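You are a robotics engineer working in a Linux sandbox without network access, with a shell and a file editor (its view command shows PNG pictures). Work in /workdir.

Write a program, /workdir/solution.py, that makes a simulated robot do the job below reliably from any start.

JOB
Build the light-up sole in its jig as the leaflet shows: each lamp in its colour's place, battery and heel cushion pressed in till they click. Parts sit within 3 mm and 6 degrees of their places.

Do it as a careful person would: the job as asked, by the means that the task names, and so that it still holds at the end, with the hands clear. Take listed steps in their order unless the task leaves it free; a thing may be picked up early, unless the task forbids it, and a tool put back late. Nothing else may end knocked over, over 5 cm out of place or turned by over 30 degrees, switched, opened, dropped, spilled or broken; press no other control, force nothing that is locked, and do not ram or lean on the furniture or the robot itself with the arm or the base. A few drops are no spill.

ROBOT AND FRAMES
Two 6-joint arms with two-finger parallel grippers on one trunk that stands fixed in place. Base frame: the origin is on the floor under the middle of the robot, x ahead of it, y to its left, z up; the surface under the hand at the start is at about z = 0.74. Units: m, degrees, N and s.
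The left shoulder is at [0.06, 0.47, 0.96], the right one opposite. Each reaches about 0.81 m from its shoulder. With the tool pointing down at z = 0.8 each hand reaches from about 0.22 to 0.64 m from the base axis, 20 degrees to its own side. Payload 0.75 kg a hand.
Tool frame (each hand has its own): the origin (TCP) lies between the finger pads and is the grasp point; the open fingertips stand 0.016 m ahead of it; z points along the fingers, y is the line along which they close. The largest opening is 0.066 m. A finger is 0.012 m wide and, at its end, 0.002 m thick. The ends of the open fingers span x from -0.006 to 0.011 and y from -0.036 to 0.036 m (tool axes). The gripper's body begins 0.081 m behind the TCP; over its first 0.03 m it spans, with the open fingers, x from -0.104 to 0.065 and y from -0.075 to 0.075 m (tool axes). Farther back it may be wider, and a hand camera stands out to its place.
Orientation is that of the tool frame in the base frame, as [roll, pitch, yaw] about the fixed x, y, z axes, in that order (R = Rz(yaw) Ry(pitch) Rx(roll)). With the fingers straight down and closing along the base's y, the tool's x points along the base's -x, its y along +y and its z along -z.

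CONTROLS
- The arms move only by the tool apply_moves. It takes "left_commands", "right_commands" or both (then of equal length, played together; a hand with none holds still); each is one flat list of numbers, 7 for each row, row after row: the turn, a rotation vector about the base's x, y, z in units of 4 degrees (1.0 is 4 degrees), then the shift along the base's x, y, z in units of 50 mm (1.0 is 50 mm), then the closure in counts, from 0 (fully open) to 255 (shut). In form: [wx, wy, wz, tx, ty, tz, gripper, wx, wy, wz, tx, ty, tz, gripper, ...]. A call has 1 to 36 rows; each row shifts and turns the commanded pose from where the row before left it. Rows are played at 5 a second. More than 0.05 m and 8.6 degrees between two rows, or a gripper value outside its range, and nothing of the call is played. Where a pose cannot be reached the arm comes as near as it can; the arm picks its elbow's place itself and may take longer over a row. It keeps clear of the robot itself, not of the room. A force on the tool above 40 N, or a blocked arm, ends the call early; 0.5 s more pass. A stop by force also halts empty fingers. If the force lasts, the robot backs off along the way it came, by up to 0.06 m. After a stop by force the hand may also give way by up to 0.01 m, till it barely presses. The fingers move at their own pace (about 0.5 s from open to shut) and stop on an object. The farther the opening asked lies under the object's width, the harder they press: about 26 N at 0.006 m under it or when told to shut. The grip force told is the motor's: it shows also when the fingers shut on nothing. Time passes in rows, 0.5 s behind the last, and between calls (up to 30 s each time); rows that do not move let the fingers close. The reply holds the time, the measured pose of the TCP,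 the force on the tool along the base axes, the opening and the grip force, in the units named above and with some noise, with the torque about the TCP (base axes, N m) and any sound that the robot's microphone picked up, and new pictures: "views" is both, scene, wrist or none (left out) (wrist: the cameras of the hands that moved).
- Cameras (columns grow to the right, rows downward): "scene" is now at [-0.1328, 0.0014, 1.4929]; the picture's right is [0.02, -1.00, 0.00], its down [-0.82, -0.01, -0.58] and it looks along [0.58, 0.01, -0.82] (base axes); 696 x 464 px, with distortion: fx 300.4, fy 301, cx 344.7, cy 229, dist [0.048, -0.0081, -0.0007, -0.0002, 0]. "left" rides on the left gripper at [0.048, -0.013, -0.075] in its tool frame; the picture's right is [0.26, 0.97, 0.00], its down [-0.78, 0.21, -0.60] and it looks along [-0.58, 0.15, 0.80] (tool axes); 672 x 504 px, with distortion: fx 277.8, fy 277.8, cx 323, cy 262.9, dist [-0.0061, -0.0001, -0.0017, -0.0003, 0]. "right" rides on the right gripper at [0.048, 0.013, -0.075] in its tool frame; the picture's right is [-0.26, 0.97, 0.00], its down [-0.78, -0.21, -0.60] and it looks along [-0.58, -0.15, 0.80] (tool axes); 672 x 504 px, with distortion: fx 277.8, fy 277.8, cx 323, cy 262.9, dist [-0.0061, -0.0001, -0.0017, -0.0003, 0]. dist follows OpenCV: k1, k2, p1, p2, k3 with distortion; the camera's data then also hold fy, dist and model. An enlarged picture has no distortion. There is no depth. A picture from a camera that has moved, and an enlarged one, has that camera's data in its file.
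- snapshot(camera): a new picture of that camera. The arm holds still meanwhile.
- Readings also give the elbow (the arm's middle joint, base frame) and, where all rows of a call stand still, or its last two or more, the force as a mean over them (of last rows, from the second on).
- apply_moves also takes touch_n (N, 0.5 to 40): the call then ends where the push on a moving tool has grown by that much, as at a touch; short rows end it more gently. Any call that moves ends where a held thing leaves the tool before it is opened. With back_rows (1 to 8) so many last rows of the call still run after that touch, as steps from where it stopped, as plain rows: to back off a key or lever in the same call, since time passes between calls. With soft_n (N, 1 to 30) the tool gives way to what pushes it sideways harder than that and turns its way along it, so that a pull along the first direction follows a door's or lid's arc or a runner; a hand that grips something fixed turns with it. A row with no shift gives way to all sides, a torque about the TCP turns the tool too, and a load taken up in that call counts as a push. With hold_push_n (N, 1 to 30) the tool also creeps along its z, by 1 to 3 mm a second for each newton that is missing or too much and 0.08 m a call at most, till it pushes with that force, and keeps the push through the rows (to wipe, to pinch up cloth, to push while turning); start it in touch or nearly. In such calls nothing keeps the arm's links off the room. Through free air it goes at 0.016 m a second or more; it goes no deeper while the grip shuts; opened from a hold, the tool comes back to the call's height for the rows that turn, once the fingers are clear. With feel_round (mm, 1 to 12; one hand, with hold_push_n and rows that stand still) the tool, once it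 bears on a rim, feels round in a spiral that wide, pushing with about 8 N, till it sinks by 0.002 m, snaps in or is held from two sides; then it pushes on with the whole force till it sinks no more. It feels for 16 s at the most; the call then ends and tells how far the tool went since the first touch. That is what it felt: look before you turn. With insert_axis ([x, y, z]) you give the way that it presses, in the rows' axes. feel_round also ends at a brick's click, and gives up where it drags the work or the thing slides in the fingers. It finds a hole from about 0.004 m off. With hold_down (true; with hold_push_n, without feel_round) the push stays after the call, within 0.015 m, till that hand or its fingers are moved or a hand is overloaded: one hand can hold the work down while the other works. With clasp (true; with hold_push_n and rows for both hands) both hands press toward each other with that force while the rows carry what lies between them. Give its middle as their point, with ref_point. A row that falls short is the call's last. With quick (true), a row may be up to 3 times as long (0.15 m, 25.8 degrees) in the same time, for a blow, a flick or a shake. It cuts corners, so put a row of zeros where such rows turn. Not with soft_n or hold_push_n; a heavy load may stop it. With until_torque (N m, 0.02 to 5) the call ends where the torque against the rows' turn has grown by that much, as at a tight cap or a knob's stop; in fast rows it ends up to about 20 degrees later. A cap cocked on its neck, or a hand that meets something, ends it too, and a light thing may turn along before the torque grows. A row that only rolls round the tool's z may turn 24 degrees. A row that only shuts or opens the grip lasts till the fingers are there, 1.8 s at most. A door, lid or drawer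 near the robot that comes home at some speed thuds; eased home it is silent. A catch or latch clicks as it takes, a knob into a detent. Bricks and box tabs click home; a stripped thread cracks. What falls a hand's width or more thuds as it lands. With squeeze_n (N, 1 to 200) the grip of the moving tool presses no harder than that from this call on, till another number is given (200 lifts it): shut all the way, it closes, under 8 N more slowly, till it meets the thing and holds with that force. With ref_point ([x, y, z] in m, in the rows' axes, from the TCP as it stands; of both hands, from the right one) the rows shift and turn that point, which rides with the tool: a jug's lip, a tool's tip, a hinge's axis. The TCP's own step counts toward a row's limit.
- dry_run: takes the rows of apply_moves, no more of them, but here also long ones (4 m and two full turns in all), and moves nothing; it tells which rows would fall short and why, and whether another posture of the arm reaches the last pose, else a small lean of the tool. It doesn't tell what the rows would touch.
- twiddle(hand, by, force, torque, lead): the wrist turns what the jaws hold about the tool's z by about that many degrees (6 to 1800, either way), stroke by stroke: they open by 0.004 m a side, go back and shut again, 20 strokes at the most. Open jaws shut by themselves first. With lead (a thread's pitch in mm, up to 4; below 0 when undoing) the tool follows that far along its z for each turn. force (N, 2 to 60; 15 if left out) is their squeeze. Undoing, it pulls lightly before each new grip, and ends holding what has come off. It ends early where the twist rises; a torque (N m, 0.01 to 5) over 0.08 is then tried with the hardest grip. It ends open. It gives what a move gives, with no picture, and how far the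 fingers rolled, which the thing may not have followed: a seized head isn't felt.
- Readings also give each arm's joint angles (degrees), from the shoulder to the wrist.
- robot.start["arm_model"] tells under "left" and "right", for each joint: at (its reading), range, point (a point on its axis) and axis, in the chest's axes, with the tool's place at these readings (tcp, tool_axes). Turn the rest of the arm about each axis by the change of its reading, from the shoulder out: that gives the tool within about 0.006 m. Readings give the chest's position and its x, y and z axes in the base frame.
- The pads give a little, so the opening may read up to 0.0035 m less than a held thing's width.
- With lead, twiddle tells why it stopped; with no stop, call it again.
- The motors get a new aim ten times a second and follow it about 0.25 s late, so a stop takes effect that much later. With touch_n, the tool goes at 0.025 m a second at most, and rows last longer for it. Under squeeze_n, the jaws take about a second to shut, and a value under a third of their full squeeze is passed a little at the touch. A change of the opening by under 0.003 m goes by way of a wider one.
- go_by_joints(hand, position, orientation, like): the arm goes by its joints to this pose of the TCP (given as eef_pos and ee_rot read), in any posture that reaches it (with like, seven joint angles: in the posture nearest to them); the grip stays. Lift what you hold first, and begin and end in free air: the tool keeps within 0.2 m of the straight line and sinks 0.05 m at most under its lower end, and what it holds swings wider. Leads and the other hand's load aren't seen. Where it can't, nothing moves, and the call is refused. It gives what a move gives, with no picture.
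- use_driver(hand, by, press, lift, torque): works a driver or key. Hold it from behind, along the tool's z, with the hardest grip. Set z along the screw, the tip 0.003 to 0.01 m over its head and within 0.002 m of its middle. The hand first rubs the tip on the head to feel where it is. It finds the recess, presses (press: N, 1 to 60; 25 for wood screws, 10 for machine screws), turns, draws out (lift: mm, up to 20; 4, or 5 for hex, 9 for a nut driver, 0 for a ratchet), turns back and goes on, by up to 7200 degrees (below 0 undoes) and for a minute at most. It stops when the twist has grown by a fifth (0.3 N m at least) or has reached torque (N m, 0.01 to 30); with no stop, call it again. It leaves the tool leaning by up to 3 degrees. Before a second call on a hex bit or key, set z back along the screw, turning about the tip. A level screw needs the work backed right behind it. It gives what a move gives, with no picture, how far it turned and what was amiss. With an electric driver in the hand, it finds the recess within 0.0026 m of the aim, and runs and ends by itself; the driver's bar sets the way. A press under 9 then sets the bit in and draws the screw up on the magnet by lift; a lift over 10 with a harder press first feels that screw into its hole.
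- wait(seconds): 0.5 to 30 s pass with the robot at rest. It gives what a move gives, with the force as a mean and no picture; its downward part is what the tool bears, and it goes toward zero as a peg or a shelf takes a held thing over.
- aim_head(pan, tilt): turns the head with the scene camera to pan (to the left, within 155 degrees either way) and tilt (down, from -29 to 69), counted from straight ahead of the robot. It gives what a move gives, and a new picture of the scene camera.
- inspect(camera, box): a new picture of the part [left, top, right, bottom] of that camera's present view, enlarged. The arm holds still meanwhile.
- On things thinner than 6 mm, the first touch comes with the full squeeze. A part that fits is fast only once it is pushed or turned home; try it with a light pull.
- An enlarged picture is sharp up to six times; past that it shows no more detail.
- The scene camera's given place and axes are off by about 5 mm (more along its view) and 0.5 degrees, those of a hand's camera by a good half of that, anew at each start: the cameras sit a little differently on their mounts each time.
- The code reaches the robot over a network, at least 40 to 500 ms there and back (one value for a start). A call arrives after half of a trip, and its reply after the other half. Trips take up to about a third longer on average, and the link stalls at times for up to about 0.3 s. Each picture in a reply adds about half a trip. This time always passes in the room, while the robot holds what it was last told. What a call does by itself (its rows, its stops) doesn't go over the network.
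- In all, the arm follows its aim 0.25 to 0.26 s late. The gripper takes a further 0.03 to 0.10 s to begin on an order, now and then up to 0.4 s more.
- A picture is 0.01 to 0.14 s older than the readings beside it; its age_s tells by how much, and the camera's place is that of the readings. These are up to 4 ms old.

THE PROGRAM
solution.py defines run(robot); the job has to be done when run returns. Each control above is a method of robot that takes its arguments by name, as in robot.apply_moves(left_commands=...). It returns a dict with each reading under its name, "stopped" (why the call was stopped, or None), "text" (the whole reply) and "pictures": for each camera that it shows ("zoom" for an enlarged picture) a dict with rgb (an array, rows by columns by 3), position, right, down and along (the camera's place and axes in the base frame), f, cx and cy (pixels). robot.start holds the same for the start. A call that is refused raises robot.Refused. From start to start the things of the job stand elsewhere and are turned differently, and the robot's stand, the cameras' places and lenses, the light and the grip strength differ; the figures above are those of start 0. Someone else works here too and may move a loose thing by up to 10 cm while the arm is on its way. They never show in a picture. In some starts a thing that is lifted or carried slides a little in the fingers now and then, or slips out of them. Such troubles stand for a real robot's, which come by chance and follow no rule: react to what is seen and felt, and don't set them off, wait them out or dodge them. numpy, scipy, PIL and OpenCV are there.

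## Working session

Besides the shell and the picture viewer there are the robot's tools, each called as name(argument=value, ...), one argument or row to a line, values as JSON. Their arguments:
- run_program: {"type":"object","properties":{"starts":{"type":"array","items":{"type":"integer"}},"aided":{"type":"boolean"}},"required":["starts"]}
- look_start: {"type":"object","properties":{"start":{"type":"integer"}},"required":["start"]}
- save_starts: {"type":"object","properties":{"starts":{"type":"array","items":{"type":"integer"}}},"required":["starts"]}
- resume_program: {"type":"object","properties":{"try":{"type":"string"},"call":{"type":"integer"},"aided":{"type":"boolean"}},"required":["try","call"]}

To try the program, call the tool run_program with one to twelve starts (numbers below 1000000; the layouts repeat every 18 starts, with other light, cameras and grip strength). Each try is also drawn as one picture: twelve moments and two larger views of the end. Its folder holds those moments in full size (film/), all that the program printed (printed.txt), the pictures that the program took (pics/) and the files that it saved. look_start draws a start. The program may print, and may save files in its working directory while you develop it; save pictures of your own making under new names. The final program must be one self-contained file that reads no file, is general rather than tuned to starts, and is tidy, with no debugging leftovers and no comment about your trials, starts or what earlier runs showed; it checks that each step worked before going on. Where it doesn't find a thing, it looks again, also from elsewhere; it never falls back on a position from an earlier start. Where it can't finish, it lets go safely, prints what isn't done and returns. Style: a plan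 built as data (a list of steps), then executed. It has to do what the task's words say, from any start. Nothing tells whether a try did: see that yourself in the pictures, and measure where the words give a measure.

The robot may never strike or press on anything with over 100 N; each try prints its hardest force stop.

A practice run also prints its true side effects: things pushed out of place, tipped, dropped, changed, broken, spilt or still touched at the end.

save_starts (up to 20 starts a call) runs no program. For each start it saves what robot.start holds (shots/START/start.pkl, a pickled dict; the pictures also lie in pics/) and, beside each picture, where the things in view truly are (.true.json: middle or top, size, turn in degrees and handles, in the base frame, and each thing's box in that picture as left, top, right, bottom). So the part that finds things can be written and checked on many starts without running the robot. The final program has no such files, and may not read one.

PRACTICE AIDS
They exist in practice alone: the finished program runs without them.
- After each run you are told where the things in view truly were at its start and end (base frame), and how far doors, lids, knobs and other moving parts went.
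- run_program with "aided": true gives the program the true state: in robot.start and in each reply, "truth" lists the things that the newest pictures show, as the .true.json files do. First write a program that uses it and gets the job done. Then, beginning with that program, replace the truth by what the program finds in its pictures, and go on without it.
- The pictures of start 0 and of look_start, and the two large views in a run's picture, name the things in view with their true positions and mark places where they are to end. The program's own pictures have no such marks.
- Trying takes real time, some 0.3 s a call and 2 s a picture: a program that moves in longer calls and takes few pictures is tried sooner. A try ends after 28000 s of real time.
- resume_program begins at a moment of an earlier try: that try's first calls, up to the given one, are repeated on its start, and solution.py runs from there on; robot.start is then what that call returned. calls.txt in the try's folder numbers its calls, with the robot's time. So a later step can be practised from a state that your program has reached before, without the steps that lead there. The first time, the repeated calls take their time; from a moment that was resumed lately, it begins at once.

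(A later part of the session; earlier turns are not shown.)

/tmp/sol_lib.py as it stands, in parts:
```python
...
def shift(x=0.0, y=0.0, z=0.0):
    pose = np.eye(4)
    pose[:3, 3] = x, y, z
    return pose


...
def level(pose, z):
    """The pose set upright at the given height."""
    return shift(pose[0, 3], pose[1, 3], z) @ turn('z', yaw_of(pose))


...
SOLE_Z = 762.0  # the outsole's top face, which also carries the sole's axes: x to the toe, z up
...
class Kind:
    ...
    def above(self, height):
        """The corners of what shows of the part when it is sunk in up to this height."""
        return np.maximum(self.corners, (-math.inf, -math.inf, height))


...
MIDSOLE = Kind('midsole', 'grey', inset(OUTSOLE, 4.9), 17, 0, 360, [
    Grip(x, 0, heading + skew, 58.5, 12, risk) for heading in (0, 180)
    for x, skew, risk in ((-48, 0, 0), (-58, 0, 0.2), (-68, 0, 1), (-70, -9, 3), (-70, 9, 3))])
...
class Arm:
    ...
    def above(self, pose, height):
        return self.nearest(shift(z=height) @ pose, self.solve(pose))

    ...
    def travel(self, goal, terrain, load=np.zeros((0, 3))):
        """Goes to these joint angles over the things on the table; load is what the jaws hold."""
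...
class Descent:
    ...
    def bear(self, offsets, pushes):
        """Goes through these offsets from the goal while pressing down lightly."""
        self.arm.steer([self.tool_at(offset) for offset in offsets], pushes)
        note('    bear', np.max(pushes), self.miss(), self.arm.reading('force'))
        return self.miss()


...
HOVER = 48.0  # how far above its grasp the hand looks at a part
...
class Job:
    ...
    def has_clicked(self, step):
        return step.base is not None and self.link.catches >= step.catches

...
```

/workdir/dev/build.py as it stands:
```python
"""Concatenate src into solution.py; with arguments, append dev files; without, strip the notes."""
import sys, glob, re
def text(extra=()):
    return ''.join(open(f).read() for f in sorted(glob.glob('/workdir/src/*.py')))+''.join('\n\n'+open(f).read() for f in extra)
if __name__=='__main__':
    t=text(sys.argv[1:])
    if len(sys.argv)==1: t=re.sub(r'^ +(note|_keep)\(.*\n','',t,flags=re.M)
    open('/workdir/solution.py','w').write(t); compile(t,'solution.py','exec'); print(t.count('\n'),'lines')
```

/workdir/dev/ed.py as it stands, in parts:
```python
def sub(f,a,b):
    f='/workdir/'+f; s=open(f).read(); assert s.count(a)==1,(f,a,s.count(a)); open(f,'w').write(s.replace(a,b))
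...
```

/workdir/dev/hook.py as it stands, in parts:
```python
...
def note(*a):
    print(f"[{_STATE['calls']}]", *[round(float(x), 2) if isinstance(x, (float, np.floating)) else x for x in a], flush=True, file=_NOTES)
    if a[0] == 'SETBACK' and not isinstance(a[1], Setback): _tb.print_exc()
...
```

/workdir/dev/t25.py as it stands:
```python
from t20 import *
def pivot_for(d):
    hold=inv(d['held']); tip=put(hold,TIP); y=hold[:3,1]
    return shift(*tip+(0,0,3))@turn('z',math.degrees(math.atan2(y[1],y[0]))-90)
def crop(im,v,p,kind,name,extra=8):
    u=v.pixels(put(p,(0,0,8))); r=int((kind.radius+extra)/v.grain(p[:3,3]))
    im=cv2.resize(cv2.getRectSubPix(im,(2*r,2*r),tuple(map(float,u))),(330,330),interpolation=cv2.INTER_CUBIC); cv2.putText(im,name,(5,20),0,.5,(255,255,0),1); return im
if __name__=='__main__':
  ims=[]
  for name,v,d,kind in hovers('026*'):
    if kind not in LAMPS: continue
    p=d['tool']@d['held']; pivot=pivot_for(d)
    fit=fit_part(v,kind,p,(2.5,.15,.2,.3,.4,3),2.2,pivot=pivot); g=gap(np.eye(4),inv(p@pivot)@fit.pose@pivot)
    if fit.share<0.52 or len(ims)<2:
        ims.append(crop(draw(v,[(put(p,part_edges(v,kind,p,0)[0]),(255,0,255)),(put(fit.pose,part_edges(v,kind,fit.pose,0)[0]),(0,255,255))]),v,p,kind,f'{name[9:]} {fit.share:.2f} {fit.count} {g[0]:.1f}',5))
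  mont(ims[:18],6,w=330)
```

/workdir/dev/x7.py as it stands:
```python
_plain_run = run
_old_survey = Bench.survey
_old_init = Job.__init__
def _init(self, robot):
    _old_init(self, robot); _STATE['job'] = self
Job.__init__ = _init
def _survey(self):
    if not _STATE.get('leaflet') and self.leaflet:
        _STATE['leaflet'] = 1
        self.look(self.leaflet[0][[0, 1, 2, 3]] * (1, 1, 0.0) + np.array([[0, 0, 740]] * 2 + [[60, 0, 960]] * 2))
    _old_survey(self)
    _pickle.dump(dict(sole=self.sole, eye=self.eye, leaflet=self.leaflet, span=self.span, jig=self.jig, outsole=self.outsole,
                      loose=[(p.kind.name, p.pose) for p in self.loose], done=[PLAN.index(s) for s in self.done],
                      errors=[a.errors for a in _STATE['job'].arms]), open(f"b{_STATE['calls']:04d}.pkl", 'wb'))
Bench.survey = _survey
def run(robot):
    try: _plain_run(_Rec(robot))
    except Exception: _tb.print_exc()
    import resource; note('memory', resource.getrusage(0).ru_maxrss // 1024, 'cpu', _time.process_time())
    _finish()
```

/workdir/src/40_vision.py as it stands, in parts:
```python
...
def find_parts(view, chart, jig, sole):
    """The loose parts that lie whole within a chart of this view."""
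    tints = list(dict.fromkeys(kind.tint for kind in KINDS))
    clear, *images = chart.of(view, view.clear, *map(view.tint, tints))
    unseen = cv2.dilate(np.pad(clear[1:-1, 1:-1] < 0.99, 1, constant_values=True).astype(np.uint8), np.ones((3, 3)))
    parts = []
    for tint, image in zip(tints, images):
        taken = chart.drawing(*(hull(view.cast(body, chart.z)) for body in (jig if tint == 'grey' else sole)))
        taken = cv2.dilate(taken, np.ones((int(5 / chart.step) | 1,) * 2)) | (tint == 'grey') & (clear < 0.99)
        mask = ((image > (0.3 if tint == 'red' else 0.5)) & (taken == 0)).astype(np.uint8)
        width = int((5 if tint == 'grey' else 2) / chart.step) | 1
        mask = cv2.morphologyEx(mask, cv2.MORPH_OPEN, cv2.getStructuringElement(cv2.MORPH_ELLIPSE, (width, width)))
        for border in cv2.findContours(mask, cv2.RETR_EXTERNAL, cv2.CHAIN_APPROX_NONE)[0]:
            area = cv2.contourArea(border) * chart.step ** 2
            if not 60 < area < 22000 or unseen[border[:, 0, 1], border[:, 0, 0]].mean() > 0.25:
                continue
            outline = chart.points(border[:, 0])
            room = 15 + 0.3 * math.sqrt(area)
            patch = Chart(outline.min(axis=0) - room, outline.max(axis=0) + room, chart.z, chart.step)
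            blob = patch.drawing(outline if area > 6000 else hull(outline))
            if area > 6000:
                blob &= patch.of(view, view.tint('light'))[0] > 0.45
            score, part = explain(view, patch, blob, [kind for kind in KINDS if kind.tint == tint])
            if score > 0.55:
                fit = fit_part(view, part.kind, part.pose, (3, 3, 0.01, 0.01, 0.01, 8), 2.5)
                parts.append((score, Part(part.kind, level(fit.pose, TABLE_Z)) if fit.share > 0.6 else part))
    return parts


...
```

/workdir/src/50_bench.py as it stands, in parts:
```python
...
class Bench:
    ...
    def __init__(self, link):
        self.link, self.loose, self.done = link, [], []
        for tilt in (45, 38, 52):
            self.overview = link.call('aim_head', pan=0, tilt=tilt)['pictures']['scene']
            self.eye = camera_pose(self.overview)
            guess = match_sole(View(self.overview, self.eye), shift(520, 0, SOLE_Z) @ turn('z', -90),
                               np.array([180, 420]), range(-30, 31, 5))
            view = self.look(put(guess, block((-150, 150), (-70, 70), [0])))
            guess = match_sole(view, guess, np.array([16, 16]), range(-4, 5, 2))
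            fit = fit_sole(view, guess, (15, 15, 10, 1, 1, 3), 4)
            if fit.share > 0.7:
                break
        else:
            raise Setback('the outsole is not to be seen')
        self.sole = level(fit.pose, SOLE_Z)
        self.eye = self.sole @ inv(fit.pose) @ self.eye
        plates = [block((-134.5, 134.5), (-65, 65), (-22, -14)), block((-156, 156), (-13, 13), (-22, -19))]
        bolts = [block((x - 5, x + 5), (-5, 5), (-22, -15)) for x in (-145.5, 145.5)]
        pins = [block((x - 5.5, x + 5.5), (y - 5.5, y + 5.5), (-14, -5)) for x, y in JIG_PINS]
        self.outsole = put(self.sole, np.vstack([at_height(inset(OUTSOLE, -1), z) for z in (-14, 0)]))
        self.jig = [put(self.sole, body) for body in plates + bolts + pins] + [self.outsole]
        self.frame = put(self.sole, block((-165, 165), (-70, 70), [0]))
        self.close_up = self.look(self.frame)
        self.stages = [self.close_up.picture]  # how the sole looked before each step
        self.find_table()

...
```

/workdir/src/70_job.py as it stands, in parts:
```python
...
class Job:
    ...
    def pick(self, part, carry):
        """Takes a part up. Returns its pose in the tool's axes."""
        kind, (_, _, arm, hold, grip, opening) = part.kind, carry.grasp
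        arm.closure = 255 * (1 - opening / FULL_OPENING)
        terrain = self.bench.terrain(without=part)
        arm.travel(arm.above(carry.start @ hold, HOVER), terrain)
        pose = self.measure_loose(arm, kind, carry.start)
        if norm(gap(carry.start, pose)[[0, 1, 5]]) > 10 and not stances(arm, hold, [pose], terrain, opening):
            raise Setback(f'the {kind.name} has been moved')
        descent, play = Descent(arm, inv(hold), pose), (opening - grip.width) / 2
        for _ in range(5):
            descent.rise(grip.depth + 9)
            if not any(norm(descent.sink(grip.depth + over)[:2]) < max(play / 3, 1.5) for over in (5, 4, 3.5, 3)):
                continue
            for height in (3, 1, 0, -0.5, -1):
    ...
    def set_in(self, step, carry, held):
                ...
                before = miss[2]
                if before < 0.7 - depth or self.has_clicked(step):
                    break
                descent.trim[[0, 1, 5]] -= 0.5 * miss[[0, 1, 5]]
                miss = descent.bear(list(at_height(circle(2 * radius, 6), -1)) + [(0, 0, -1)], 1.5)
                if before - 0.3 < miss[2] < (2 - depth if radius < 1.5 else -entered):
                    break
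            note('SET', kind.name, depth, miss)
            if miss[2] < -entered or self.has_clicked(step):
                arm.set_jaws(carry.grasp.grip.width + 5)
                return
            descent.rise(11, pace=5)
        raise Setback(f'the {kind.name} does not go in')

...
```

View /tmp/a.png

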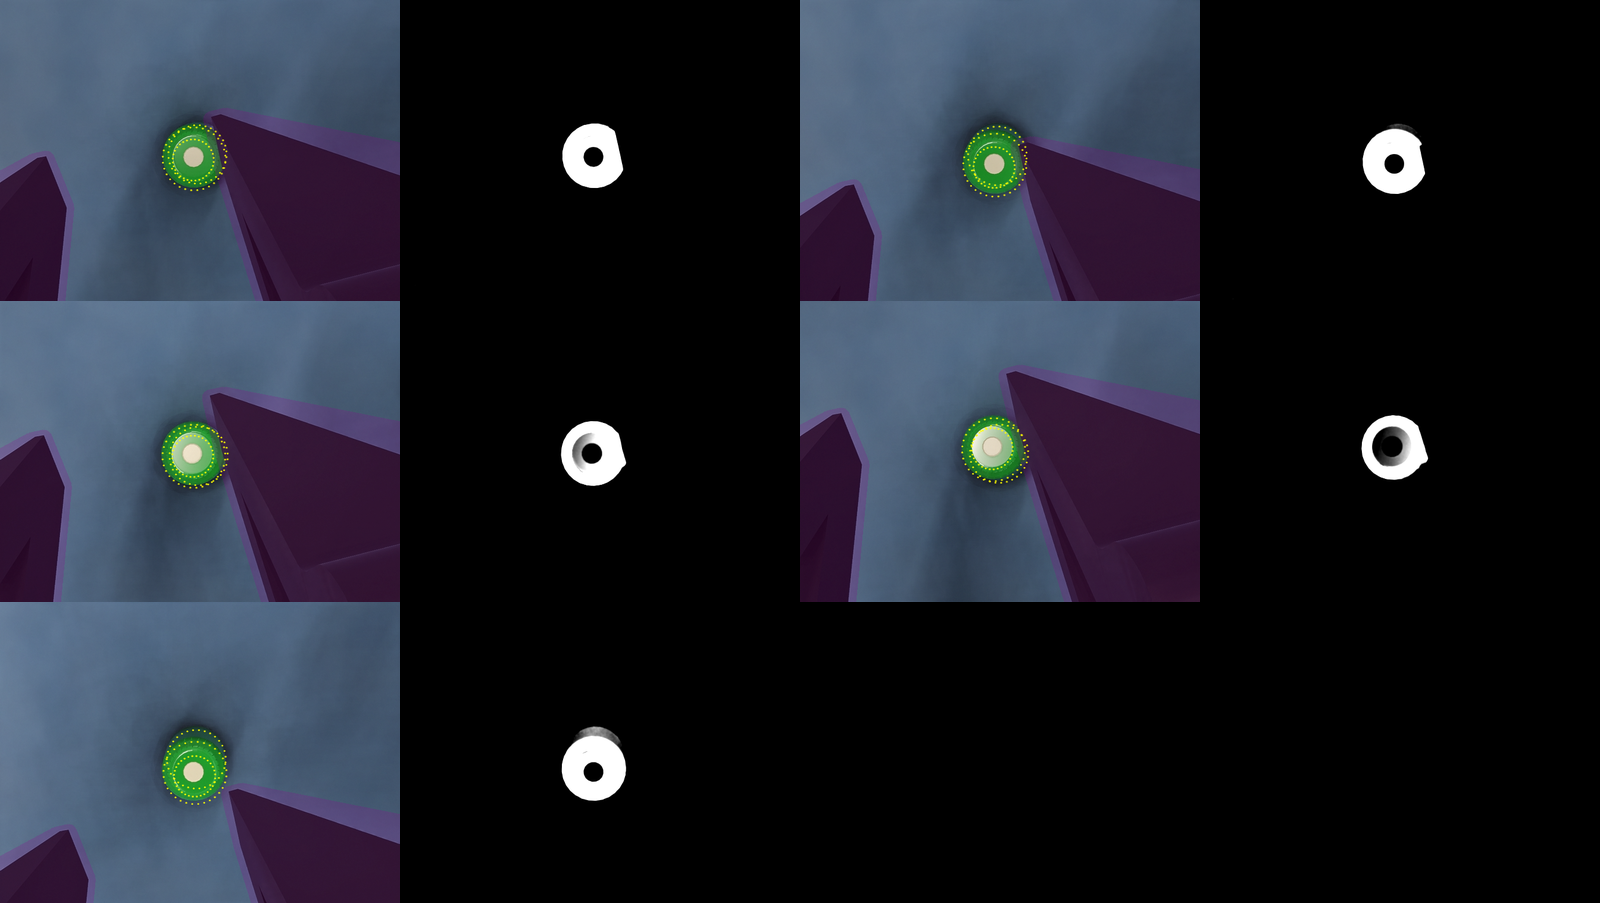

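```bash
cd /workdir; for d in runs/029_* runs/030_*; do echo -n "${d##*_} "; grep "rise midsole" $d/notes.txt | tail -1 | cut -d' ' -f4- | tr '\n' '|'; grep "rise heel" $d/notes.txt | tail -2 | cut -d' ' -f5- | tr '\n' '|'; echo; done; grep -n -A22 "PLAN midsole right True" runs/030_start95/notes.txt | tail -3 | cut -c1-150;  awk '/PLAN midsole right True/{f=1} f' runs/030_start95/notes.txt | grep -v rise | sed -n 10,60p | cut -c1-150; cat dev/ed.py; cat dev/t35.py
```

```text
start79 0.96 0.02 0.56 0.97|1.0 -0.22 0.64 0.7|1.0 -0.44 -0.37 0.66|
start80 0.96 -0.19 0.13 1.11|0.0 0.0 0.0 0.0|1.0 -1.0 -0.62 0.82|
start81 0.97 -0.77 -0.02 1.6|1.0 -1.48 0.16 0.82|1.0 -1.87 -1.55 0.34|
start82 0.96 0.24 0.64 1.33|0.0 0.0 0.0 0.0|1.0 -0.97 -0.89 0.2|
start83 0.96 -0.55 0.06 1.01|1.0 -0.7 0.24 0.92|1.0 -0.96 -0.77 0.86|
start84 0.97 -0.1 0.3 0.96|1.0 -0.49 0.99 0.82|1.0 -0.96 -0.66 0.49|
start85 0.97 -0.05 0.21 0.4|1.0 -0.64 0.42 0.73|1.0 -0.89 -0.75 0.65|
start86 0.95 -0.14 0.3 1.1|1.0 0.31 1.76 1.02|1.0 -0.15 0.06 0.86|
start87 0.97 -0.93 -0.17 0.99|1.0 -0.8 0.33 0.54|1.0 -0.93 -0.84 0.47|
start88 0.97 -0.1 0.17 0.83|0.0 0.0 0.0 0.0|1.0 -1.76 -1.48 0.73|
start89 0.97 0.13 0.86 1.4|1.0 -0.88 0.12 0.87|1.0 -1.07 -1.05 0.74|
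start90 0.96 -0.3 0.07 1.78|1.0 -1.4 -0.18 0.73|1.0 -1.63 -1.36 0.56|
start100 0.95 -0.04 0.47 1.87|0.0 0.0 0.0 0.0|1.0 -1.14 -0.87 1.6|
start101 0.97 -0.88 0.02 1.03|1.0 -0.71 0.2 0.95|1.0 -1.1 -0.92 0.87|
start102 0.97 -0.55 0.07 1.35|1.0 -1.2 -0.3 0.54|1.0 -1.4 -1.26 0.42|
start91 0.97 -0.34 -0.06 0.89|1.0 0.18 1.77 0.82|1.0 -0.24 -0.04 0.62|
start92 0.97 -0.1 0.21 0.21|1.0 -1.18 0.09 0.92|1.0 -1.55 -1.37 0.88|
start93 0.96 -0.69 -0.41 1.27|1.0 -1.35 0.03 0.75|1.0 -1.35 -1.17 0.45|
start94 0.97 -0.64 -0.1 1.04|1.0 -0.91 0.5 0.89|1.0 -1.22 -0.95 0.82|
start95 0.96 -0.71 0.03 1.16|1.0 -1.45 -0.43 1.03|1.0 -1.69 -1.58 0.99|
start96 0.98 0.03 0.42 0.6|1.0 -0.16 1.04 0.6|1.0 -0.44 -0.29 0.36|
start97 0.97 -0.41 -0.15 0.65|1.0 -0.5 0.77 0.77|1.0 -0.79 -0.63 0.61|
start98 0.96 -0.65 -0.28 1.47|1.0 -1.01 0.32 0.6|1.0 -1.33 -1.13 0.37|
start99 0.97 -0.92 0.0 1.8|1.0 -1.47 -0.2 0.62|1.0 -1.72 -1.47 0.33|
425-[475] rise midsole 0.96 -0.71 0.03 1.16
426-[475] DONE midsole
427-[478] rise heel cushion 0.0 0.0 0.0 0.0
[460] held 0.94 232 [-0.02  0.01  0.02  0.03 -0.14  0.08]
[460] base 0.91 175 [-0.47 -0.2  -0.16  0.77  0.3   0.3 ]
[462]     sink 6 [-1.64 -1.67  6.52 -0.49 -0.15  0.11] [ 0.24 -0.27  1.68 -0.36 -0.3  -0.24]
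[463]     sink 4 [-0.87 -1.36  2.63 -0.55 -0.02  0.02] [ 0.19 -0.12  1.7  -0.32 -0.32 -0.28]
[464]     sink 3 [-1.33 -1.27  1.59 -0.6   0.09  0.01] [ 0.06 -0.28  2.08 -0.26 -0.39 -0.38]
[465]     sink 2.5 [-0.4  -0.8   1.69 -0.56 -0.   -0.13] [ 0.08 -0.35  2.21 -0.23 -0.57 -0.39]
[466]     bear 1.5 [-0.41 -0.59 -4.15 -0.8  -0.17  0.47] [-16.2 -10.    5.3]
[467]     bear 1.5 [ 0.06 -0.64 -4.3  -0.91 -0.1   0.37] [-12.5  -5.7   5.6]
[468]     bear 1.5 [-1.51 -0.26 -8.01 -0.98  0.03  0.02] [3.6 1.3 3.7]
[469]     bear 1.5 [-0.46 -0.09 -8.25 -0.78  0.09  0.12] [-0.8  0.1  3.4]
[469] SET midsole 9 [-0.46 -0.09 -8.25 -0.78  0.09  0.12]
[475] DONE midsole
[478] PLAN heel cushion right True 0.86 30.2 tilt 32.0 6 43.2 [410.33  87.28 740.  ] [ 52.76  58.39  59.01  18.64  35.21 151.11] [ 38.94  61.46  45.27
[480] loose heel cushion 1.0 95 [ 0.01 -0.02  0.25  0.02 -0.01  0.  ] [-1.37 -0.46  0.  ]
[482]     sink 11 [-1.29  0.1  13.35  0.13 -0.01  0.23] [ 0.21  0.06  0.84  0.33 -0.   -0.42]
[483]     sink 3 [-2.39 -1.76  1.89 -0.3   0.28  0.3 ] [ 0.22  0.03  1.3   0.42  0.13 -0.65]
[484]     sink 1 [-1.03 -2.13 -1.03 -0.47  0.17  0.08] [ 0.21  0.02  1.54  0.13 -0.07 -0.48]
[486]     sink 11 [ 0.47 -0.35 10.46 -0.47  0.11 -0.3 ] [ 0.25  0.17  1.01 -0.42  0.17  0.34]
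[487]     sink 3 [-0.32 -0.69  2.04 -0.59  0.28 -0.24] [ 0.26  0.19  1.04 -0.46  0.3   0.51]
[488]     sink 1 [-0.49 -1.03  0.35 -0.65  0.33 -0.28] [ 0.28  0.07  1.24 -0.6   0.25  0.79]
[489] grip heel cushion 30.2 28.6 32.5
[490] held 1.0 74 [ 1.09  0.01  0.02  0.02 -0.1  -0.  ]
[494] held 0.99 72 [ 0.06 -0.07  0.03  0.02 -0.06 -0.  ]
[494] base 0.94 127 [-1.7  -0.71  0.53  0.1  -0.05  0.41]
[496]     sink 6 [-1.33 -0.7   7.23 -0.19 -0.09  0.28] [ 0.22  0.01  1.07 -0.07 -0.03 -0.29]
[497]     sink 4 [-2.23 -1.46  2.45 -0.42  0.29  0.28] [ 0.17 -0.    1.44  0.11  0.09 -0.51]
[498]     sink 3 [-1.25 -0.51  1.01 -0.35  0.2   0.29] [ 0.07  0.08  1.49  0.26 -0.09 -0.79]
[499]     sink 2.5 [-0.32 -0.22  1.46 -0.15  0.07  0.05] [ 0.07 -0.02  1.68  0.38 -0.42 -0.83]
[500]     bear 1.5 [-0.04 -0.51 -3.35 -0.4  -0.03 -0.08] [4.1 3.3 4.3]
[500] SET heel cushion 3.87 [-0.04 -0.51 -3.35 -0.4  -0.03 -0.08]
[506] PRESS heel cushion right Rise(low=np.float64(-1.4490633408048463), high=np.float64(-0.42874605625142514), where=array([-1.6 , 12.45])) 32.0
[509]     sink 11 [-1.51  0.4  12.67  0.08 -0.12  0.36] [ 0.23  0.02  1.06  0.27 -0.19 -0.51]
[510]     sink 9 [-1.82 -0.26  9.69 -0.11  0.18  0.09] [ 0.27 -0.08  1.25  0.16  0.03 -0.26]
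[511]     sink 7 [-1.53 -1.37  5.91 -0.29  0.4  -0.03] [ 0.22 -0.15  1.61  0.15  0.02 -0.22]
[512]     bear 0 [ 0.27 -0.01  2.31 -0.11  0.16 -0.11] [-11.6  -9.1   4.6]
[513] HEARD snap
[513]     bear 1 [ 0.77  0.38  1.77 -0.08 -0.02 -0.12] [-15.9 -13.5   6.6]
[519] DONE heel cushion
[519] memory 202 cpu 30.5
def sub(f,a,b):
    f='/workdir/'+f; s=open(f).read(); assert s.count(a)==1,(f,a,s.count(a)); open(f,'w').write(s.replace(a,b))
def cut(f,a,b,new):
    f='/workdir/'+f; s=open(f).read(); i=s.index(a); j=s.index(b,i) if b else len(s); open(f,'w').write(s[:i]+new+s[j:])
G,T,A,V,B,P,J=['src/'+n+'.py' for n in('10_geometry','20_things','30_arm','40_vision','50_bench','60_planner','70_job')]
from t25 import *
import collections,re
def picks(pat):
    for run in sorted(glob.glob('/workdir/runs/'+pat)):
        L=open(run+'/notes.txt').read().split('\n')
        for i,l in enumerate(L[:-1]):
            m=re.match(r'\[(\d+)\] PLAN (.*) (left|right) ',l); k=re.match(r'\[(\d+)\] loose ',L[i+1])
            if m and k:
                xyz=np.array(re.findall(r'\[([^\[\]]*)\]',l)[1].split(),float)
                v,d=loadv(f'{run}/v{int(k[1]):04d}_{m[3]}.pkl'); b=pickle.load(open([f for f in sorted(glob.glob(run+'/b*.pkl')) if int(f[-8:-4])<=int(m[1])][-1],'rb'))
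                yield run[-11:]+' '+k[1],BYNAME[m[2]],xyz,v,b
if __name__=='__main__':
  S=collections.defaultdict(list); F=collections.defaultdict(list)
  for name,kind,xyz,v,b in picks('02[78]*'):
    if kind is MIDSOLE or kind.name not in sys.argv[1]: continue
    room=kind.radius+28; chart=Chart(xyz[:2]-room-15,xyz[:2]+room+15,748,step=.5)
    near=[(s,p) for s,p in find_parts(v,chart,b['jig'],[b['outsole']]) if p.kind is kind]
    if not near: print(name,kind.name,'none'); continue
    s,p=min(near,key=lambda e:norm(e[1].pose[:2,3]-xyz[:2])); S[kind.name].append(s); F[kind.name].append(fit_part(v,kind,p.pose,(8,8,1,.3,.3,8),3).share)
  for k,s in S.items(): print(k,len(s),np.percentile(s,[0,5,50]),np.percentile(F[k],[0,5,50]))
```

```bash
cd /workdir; python3 - <<'EOF'
import sys; sys.path.insert(0,'dev')
from ed import *
sub(J,"""        arm.travel(arm.above(carry.start @ hold, HOVER), terrain)
""","""        between_fingers = shift(y=arm.mount[1, 3] / 2)  # the camera looks from one side
        arm.travel(arm.above(carry.start @ hold @ between_fingers, HOVER), terrain)
""")
sub(V,"unseen[border[:, 0, 1], border[:, 0, 0]].mean() > 0.25","unseen[border[:, 0, 1], border[:, 0, 0]].mean() > 0.35")
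sub(J,"""            if miss[2] < -entered or self.has_clicked(step):
                arm.set_jaws""","""            if miss[2] < -entered or self.has_clicked(step):
                if kind is MIDSOLE:  # it has play on the lamps, and the outsole in the jig
                    descent.centre(sole @ inv(self.bench.sole) @ self.bench.home @ mouth)
                arm.set_jaws""")
sub(B,"        self.sole = level(fit.pose, SOLE_Z)\n        self.eye =","        self.sole = self.home = level(fit.pose, SOLE_Z)\n        self.eye =")
s=open(A).read()
s+='''
    def centre(self, goal):
        """Slides what is in its opening, and has play there, to right under this goal."""
        self.goal = goal
        for _ in range(6):
            miss = self.miss()
            if norm(miss[:2]) < 0.4:
                break
            self.trim[[0, 1, 5]] -= 0.7 * miss[[0, 1, 5]]
            self.bear([(0, 0, -1)] * 2, 1.5)
        note('CENTRED', _, self.miss())
'''
open(A,'w').write(s)
EOF
awk '/^\[283\] PLAN/{f=1} f' runs/030_start94/notes.txt | grep -v rise | head -24 | cut -c1-190; cd dev; cat t34.py | head -30
```

```text
[283] PLAN green lamp right True 1.77 14 tilt 25.0 9.5 27 [ 378.32 -206.48  740.  ] [ 50.78  28.68 119.14 -52.13  27.95 -77.31] [  43.02   64.49   40.41  -21.83   57.05 -131.25]
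[285] loose green lamp 1.0 48 [-0.01  0.07 -0.48  0.01  0.01 -0.  ] [-0.18 -0.24 -0.  ]
[287]     sink 14.5 [-0.32 -2.46 16.62  0.05 -0.06 -0.3 ] [-0.23 -0.05  0.85  0.    0.14  0.11]
[288]     sink 13.5 [-0.17 -1.29 15.42  0.23 -0.06 -0.15] [-0.29 -0.23  1.1  -0.1  -0.09  0.25]
[289]     sink 3 [ 1.02 -0.83  4.25 -0.05 -0.07  0.03] [-0.34 -0.11  0.97 -0.12  0.1   0.01]
[290]     sink 1 [ 1.22  0.12  2.08 -0.09 -0.09  0.12] [-0.35 -0.08  0.87 -0.11  0.13 -0.14]
[291]     sink 0 [ 2.09  0.99  1.66  0.15 -0.33  0.02] [-0.4  -0.14  0.82 -0.46  0.01  0.23]
[292]     sink -0.5 [ 2.32  1.35  1.54  0.23 -0.37  0.05] [-0.48 -0.19  0.67 -0.28  0.02 -0.07]
[293]     sink -1 [ 1.97  2.11  0.82  0.35 -0.45 -0.03] [-0.42 -0.15  0.52 -0.29  0.05  0.06]
[295]     sink 14.5 [-1.51  1.78 14.88  0.46 -0.11 -0.01] [-0.21 -0.19  0.73  0.21 -0.11 -0.11]
[296]     sink 13.5 [-0.07 -0.15 14.25  0.33 -0.13 -0.1 ] [-0.09 -0.26  0.73  0.26  0.04 -0.26]
[297]     sink 3 [ 0.55 -0.7   3.32  0.14 -0.31  0.17] [-0.34 -0.22  0.87 -0.4   0.01  0.11]
[298]     sink 1 [ 0.6  -0.27  1.57  0.25 -0.39  0.05] [-0.37 -0.29  0.93 -0.57 -0.07  0.31]
[299]     sink 0 [ 0.67 -0.53  0.38  0.2  -0.37  0.04] [-0.45 -0.29  0.95 -0.56 -0.07  0.2 ]
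[300] grip green lamp 14 0.0 22.2
[301] SETBACK the jaws missed the green lamp
[306] PLAN green lamp right True 2.77 14 tilt 32.0 9.5 27 [ 409.84 -166.8   740.  ] [ 53.82  34.95 109.3  -59.32  33.62 -70.01] [  44.59   60.41   51.21  -31.67   47.52 -121.73]
[308] loose green lamp 1.0 63 [ 0.05  0.08 -0.52  0.03  0.02 -0.  ] [-0.18 -0.25 -0.  ]
[310]     sink 14.5 [ 2.23  0.14 19.25  0.51 -0.46 -0.09] [-0.27 -0.17  0.58 -0.36 -0.06  0.29]
[311]     sink 13.5 [ 1.69 -0.14 16.25  0.35 -0.34  0.05] [-0.34 -0.13  0.69 -0.34 -0.12  0.12]
[312]     sink 3 [ 0.61 -0.84  4.53  0.2  -0.05  0.18] [-0.44 -0.21  0.89 -0.05 -0.23 -0.4 ]
[313]     sink 1 [-0.1  -1.89  1.35  0.03  0.06 -0.01] [-0.49 -0.22  1.12 -0.1  -0.22 -0.31]
[314]     sink 0 [-0.25 -1.88 -0.2  -0.03  0.12  0.04] [-0.56 -0.25  1.3  -0.2  -0.32 -0.28]
[315] grip green lamp 14 12.8 33.4
from t25 import *
import collections
S=collections.defaultdict(list); bad=[]
for run in sorted(glob.glob('/workdir/runs/02[5-9]*')+glob.glob('/workdir/runs/03*')):
    bs=sorted(glob.glob(run+'/b*.pkl'))
    if not bs: continue
    n=int(bs[0][-8:-4]); b,_=loadb(bs[0][14:]); found=[]
    for m in (n-2,n-1):
        v,d=loadv(f'{run}/v{m:04d}_scene.pkl'); found+=b.parts_in(v)
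    b.loose=[]; b.take_note(found)
    c=collections.Counter(p.kind for p in b.loose); want=collections.Counter(s.kind for s in PLAN)
    if c!=want: print(run[-11:],'missing',[k.name for k in want-c],'extra',[(k.name) for k in c-want])
    for p in b.loose: S[p.kind.name].append(max(s for s,q in found if q is p))
for k,s in S.items(): print(k,len(s),np.percentile(s,[0,5,50]))
```

```bash
cd /workdir; python3 dev/build.py dev/hook.py dev/x7.py; cd dev; sed -i "s#glob.glob('/workdir/runs/02\[5-9\]\*')+glob#glob.glob('/workdir/runs/029*')+glob#" t34.py; timeout 500 python3 t34.py
```

```text
1700 lines
midsole 24 [0.92 0.92 0.94]
heel cushion 24 [0.92 0.92 0.95]
forefoot pad 24 [0.9  0.91 0.92]
blue lamp 48 [0.85 0.87 0.91]
flasher module 24 [0.8  0.85 0.87]
stiffener 24 [0.81 0.82 0.88]
green lamp 48 [0.76 0.79 0.84]
red lamp 48 [0.74 0.75 0.8 ]
battery 24 [0.73 0.78 0.83]
```

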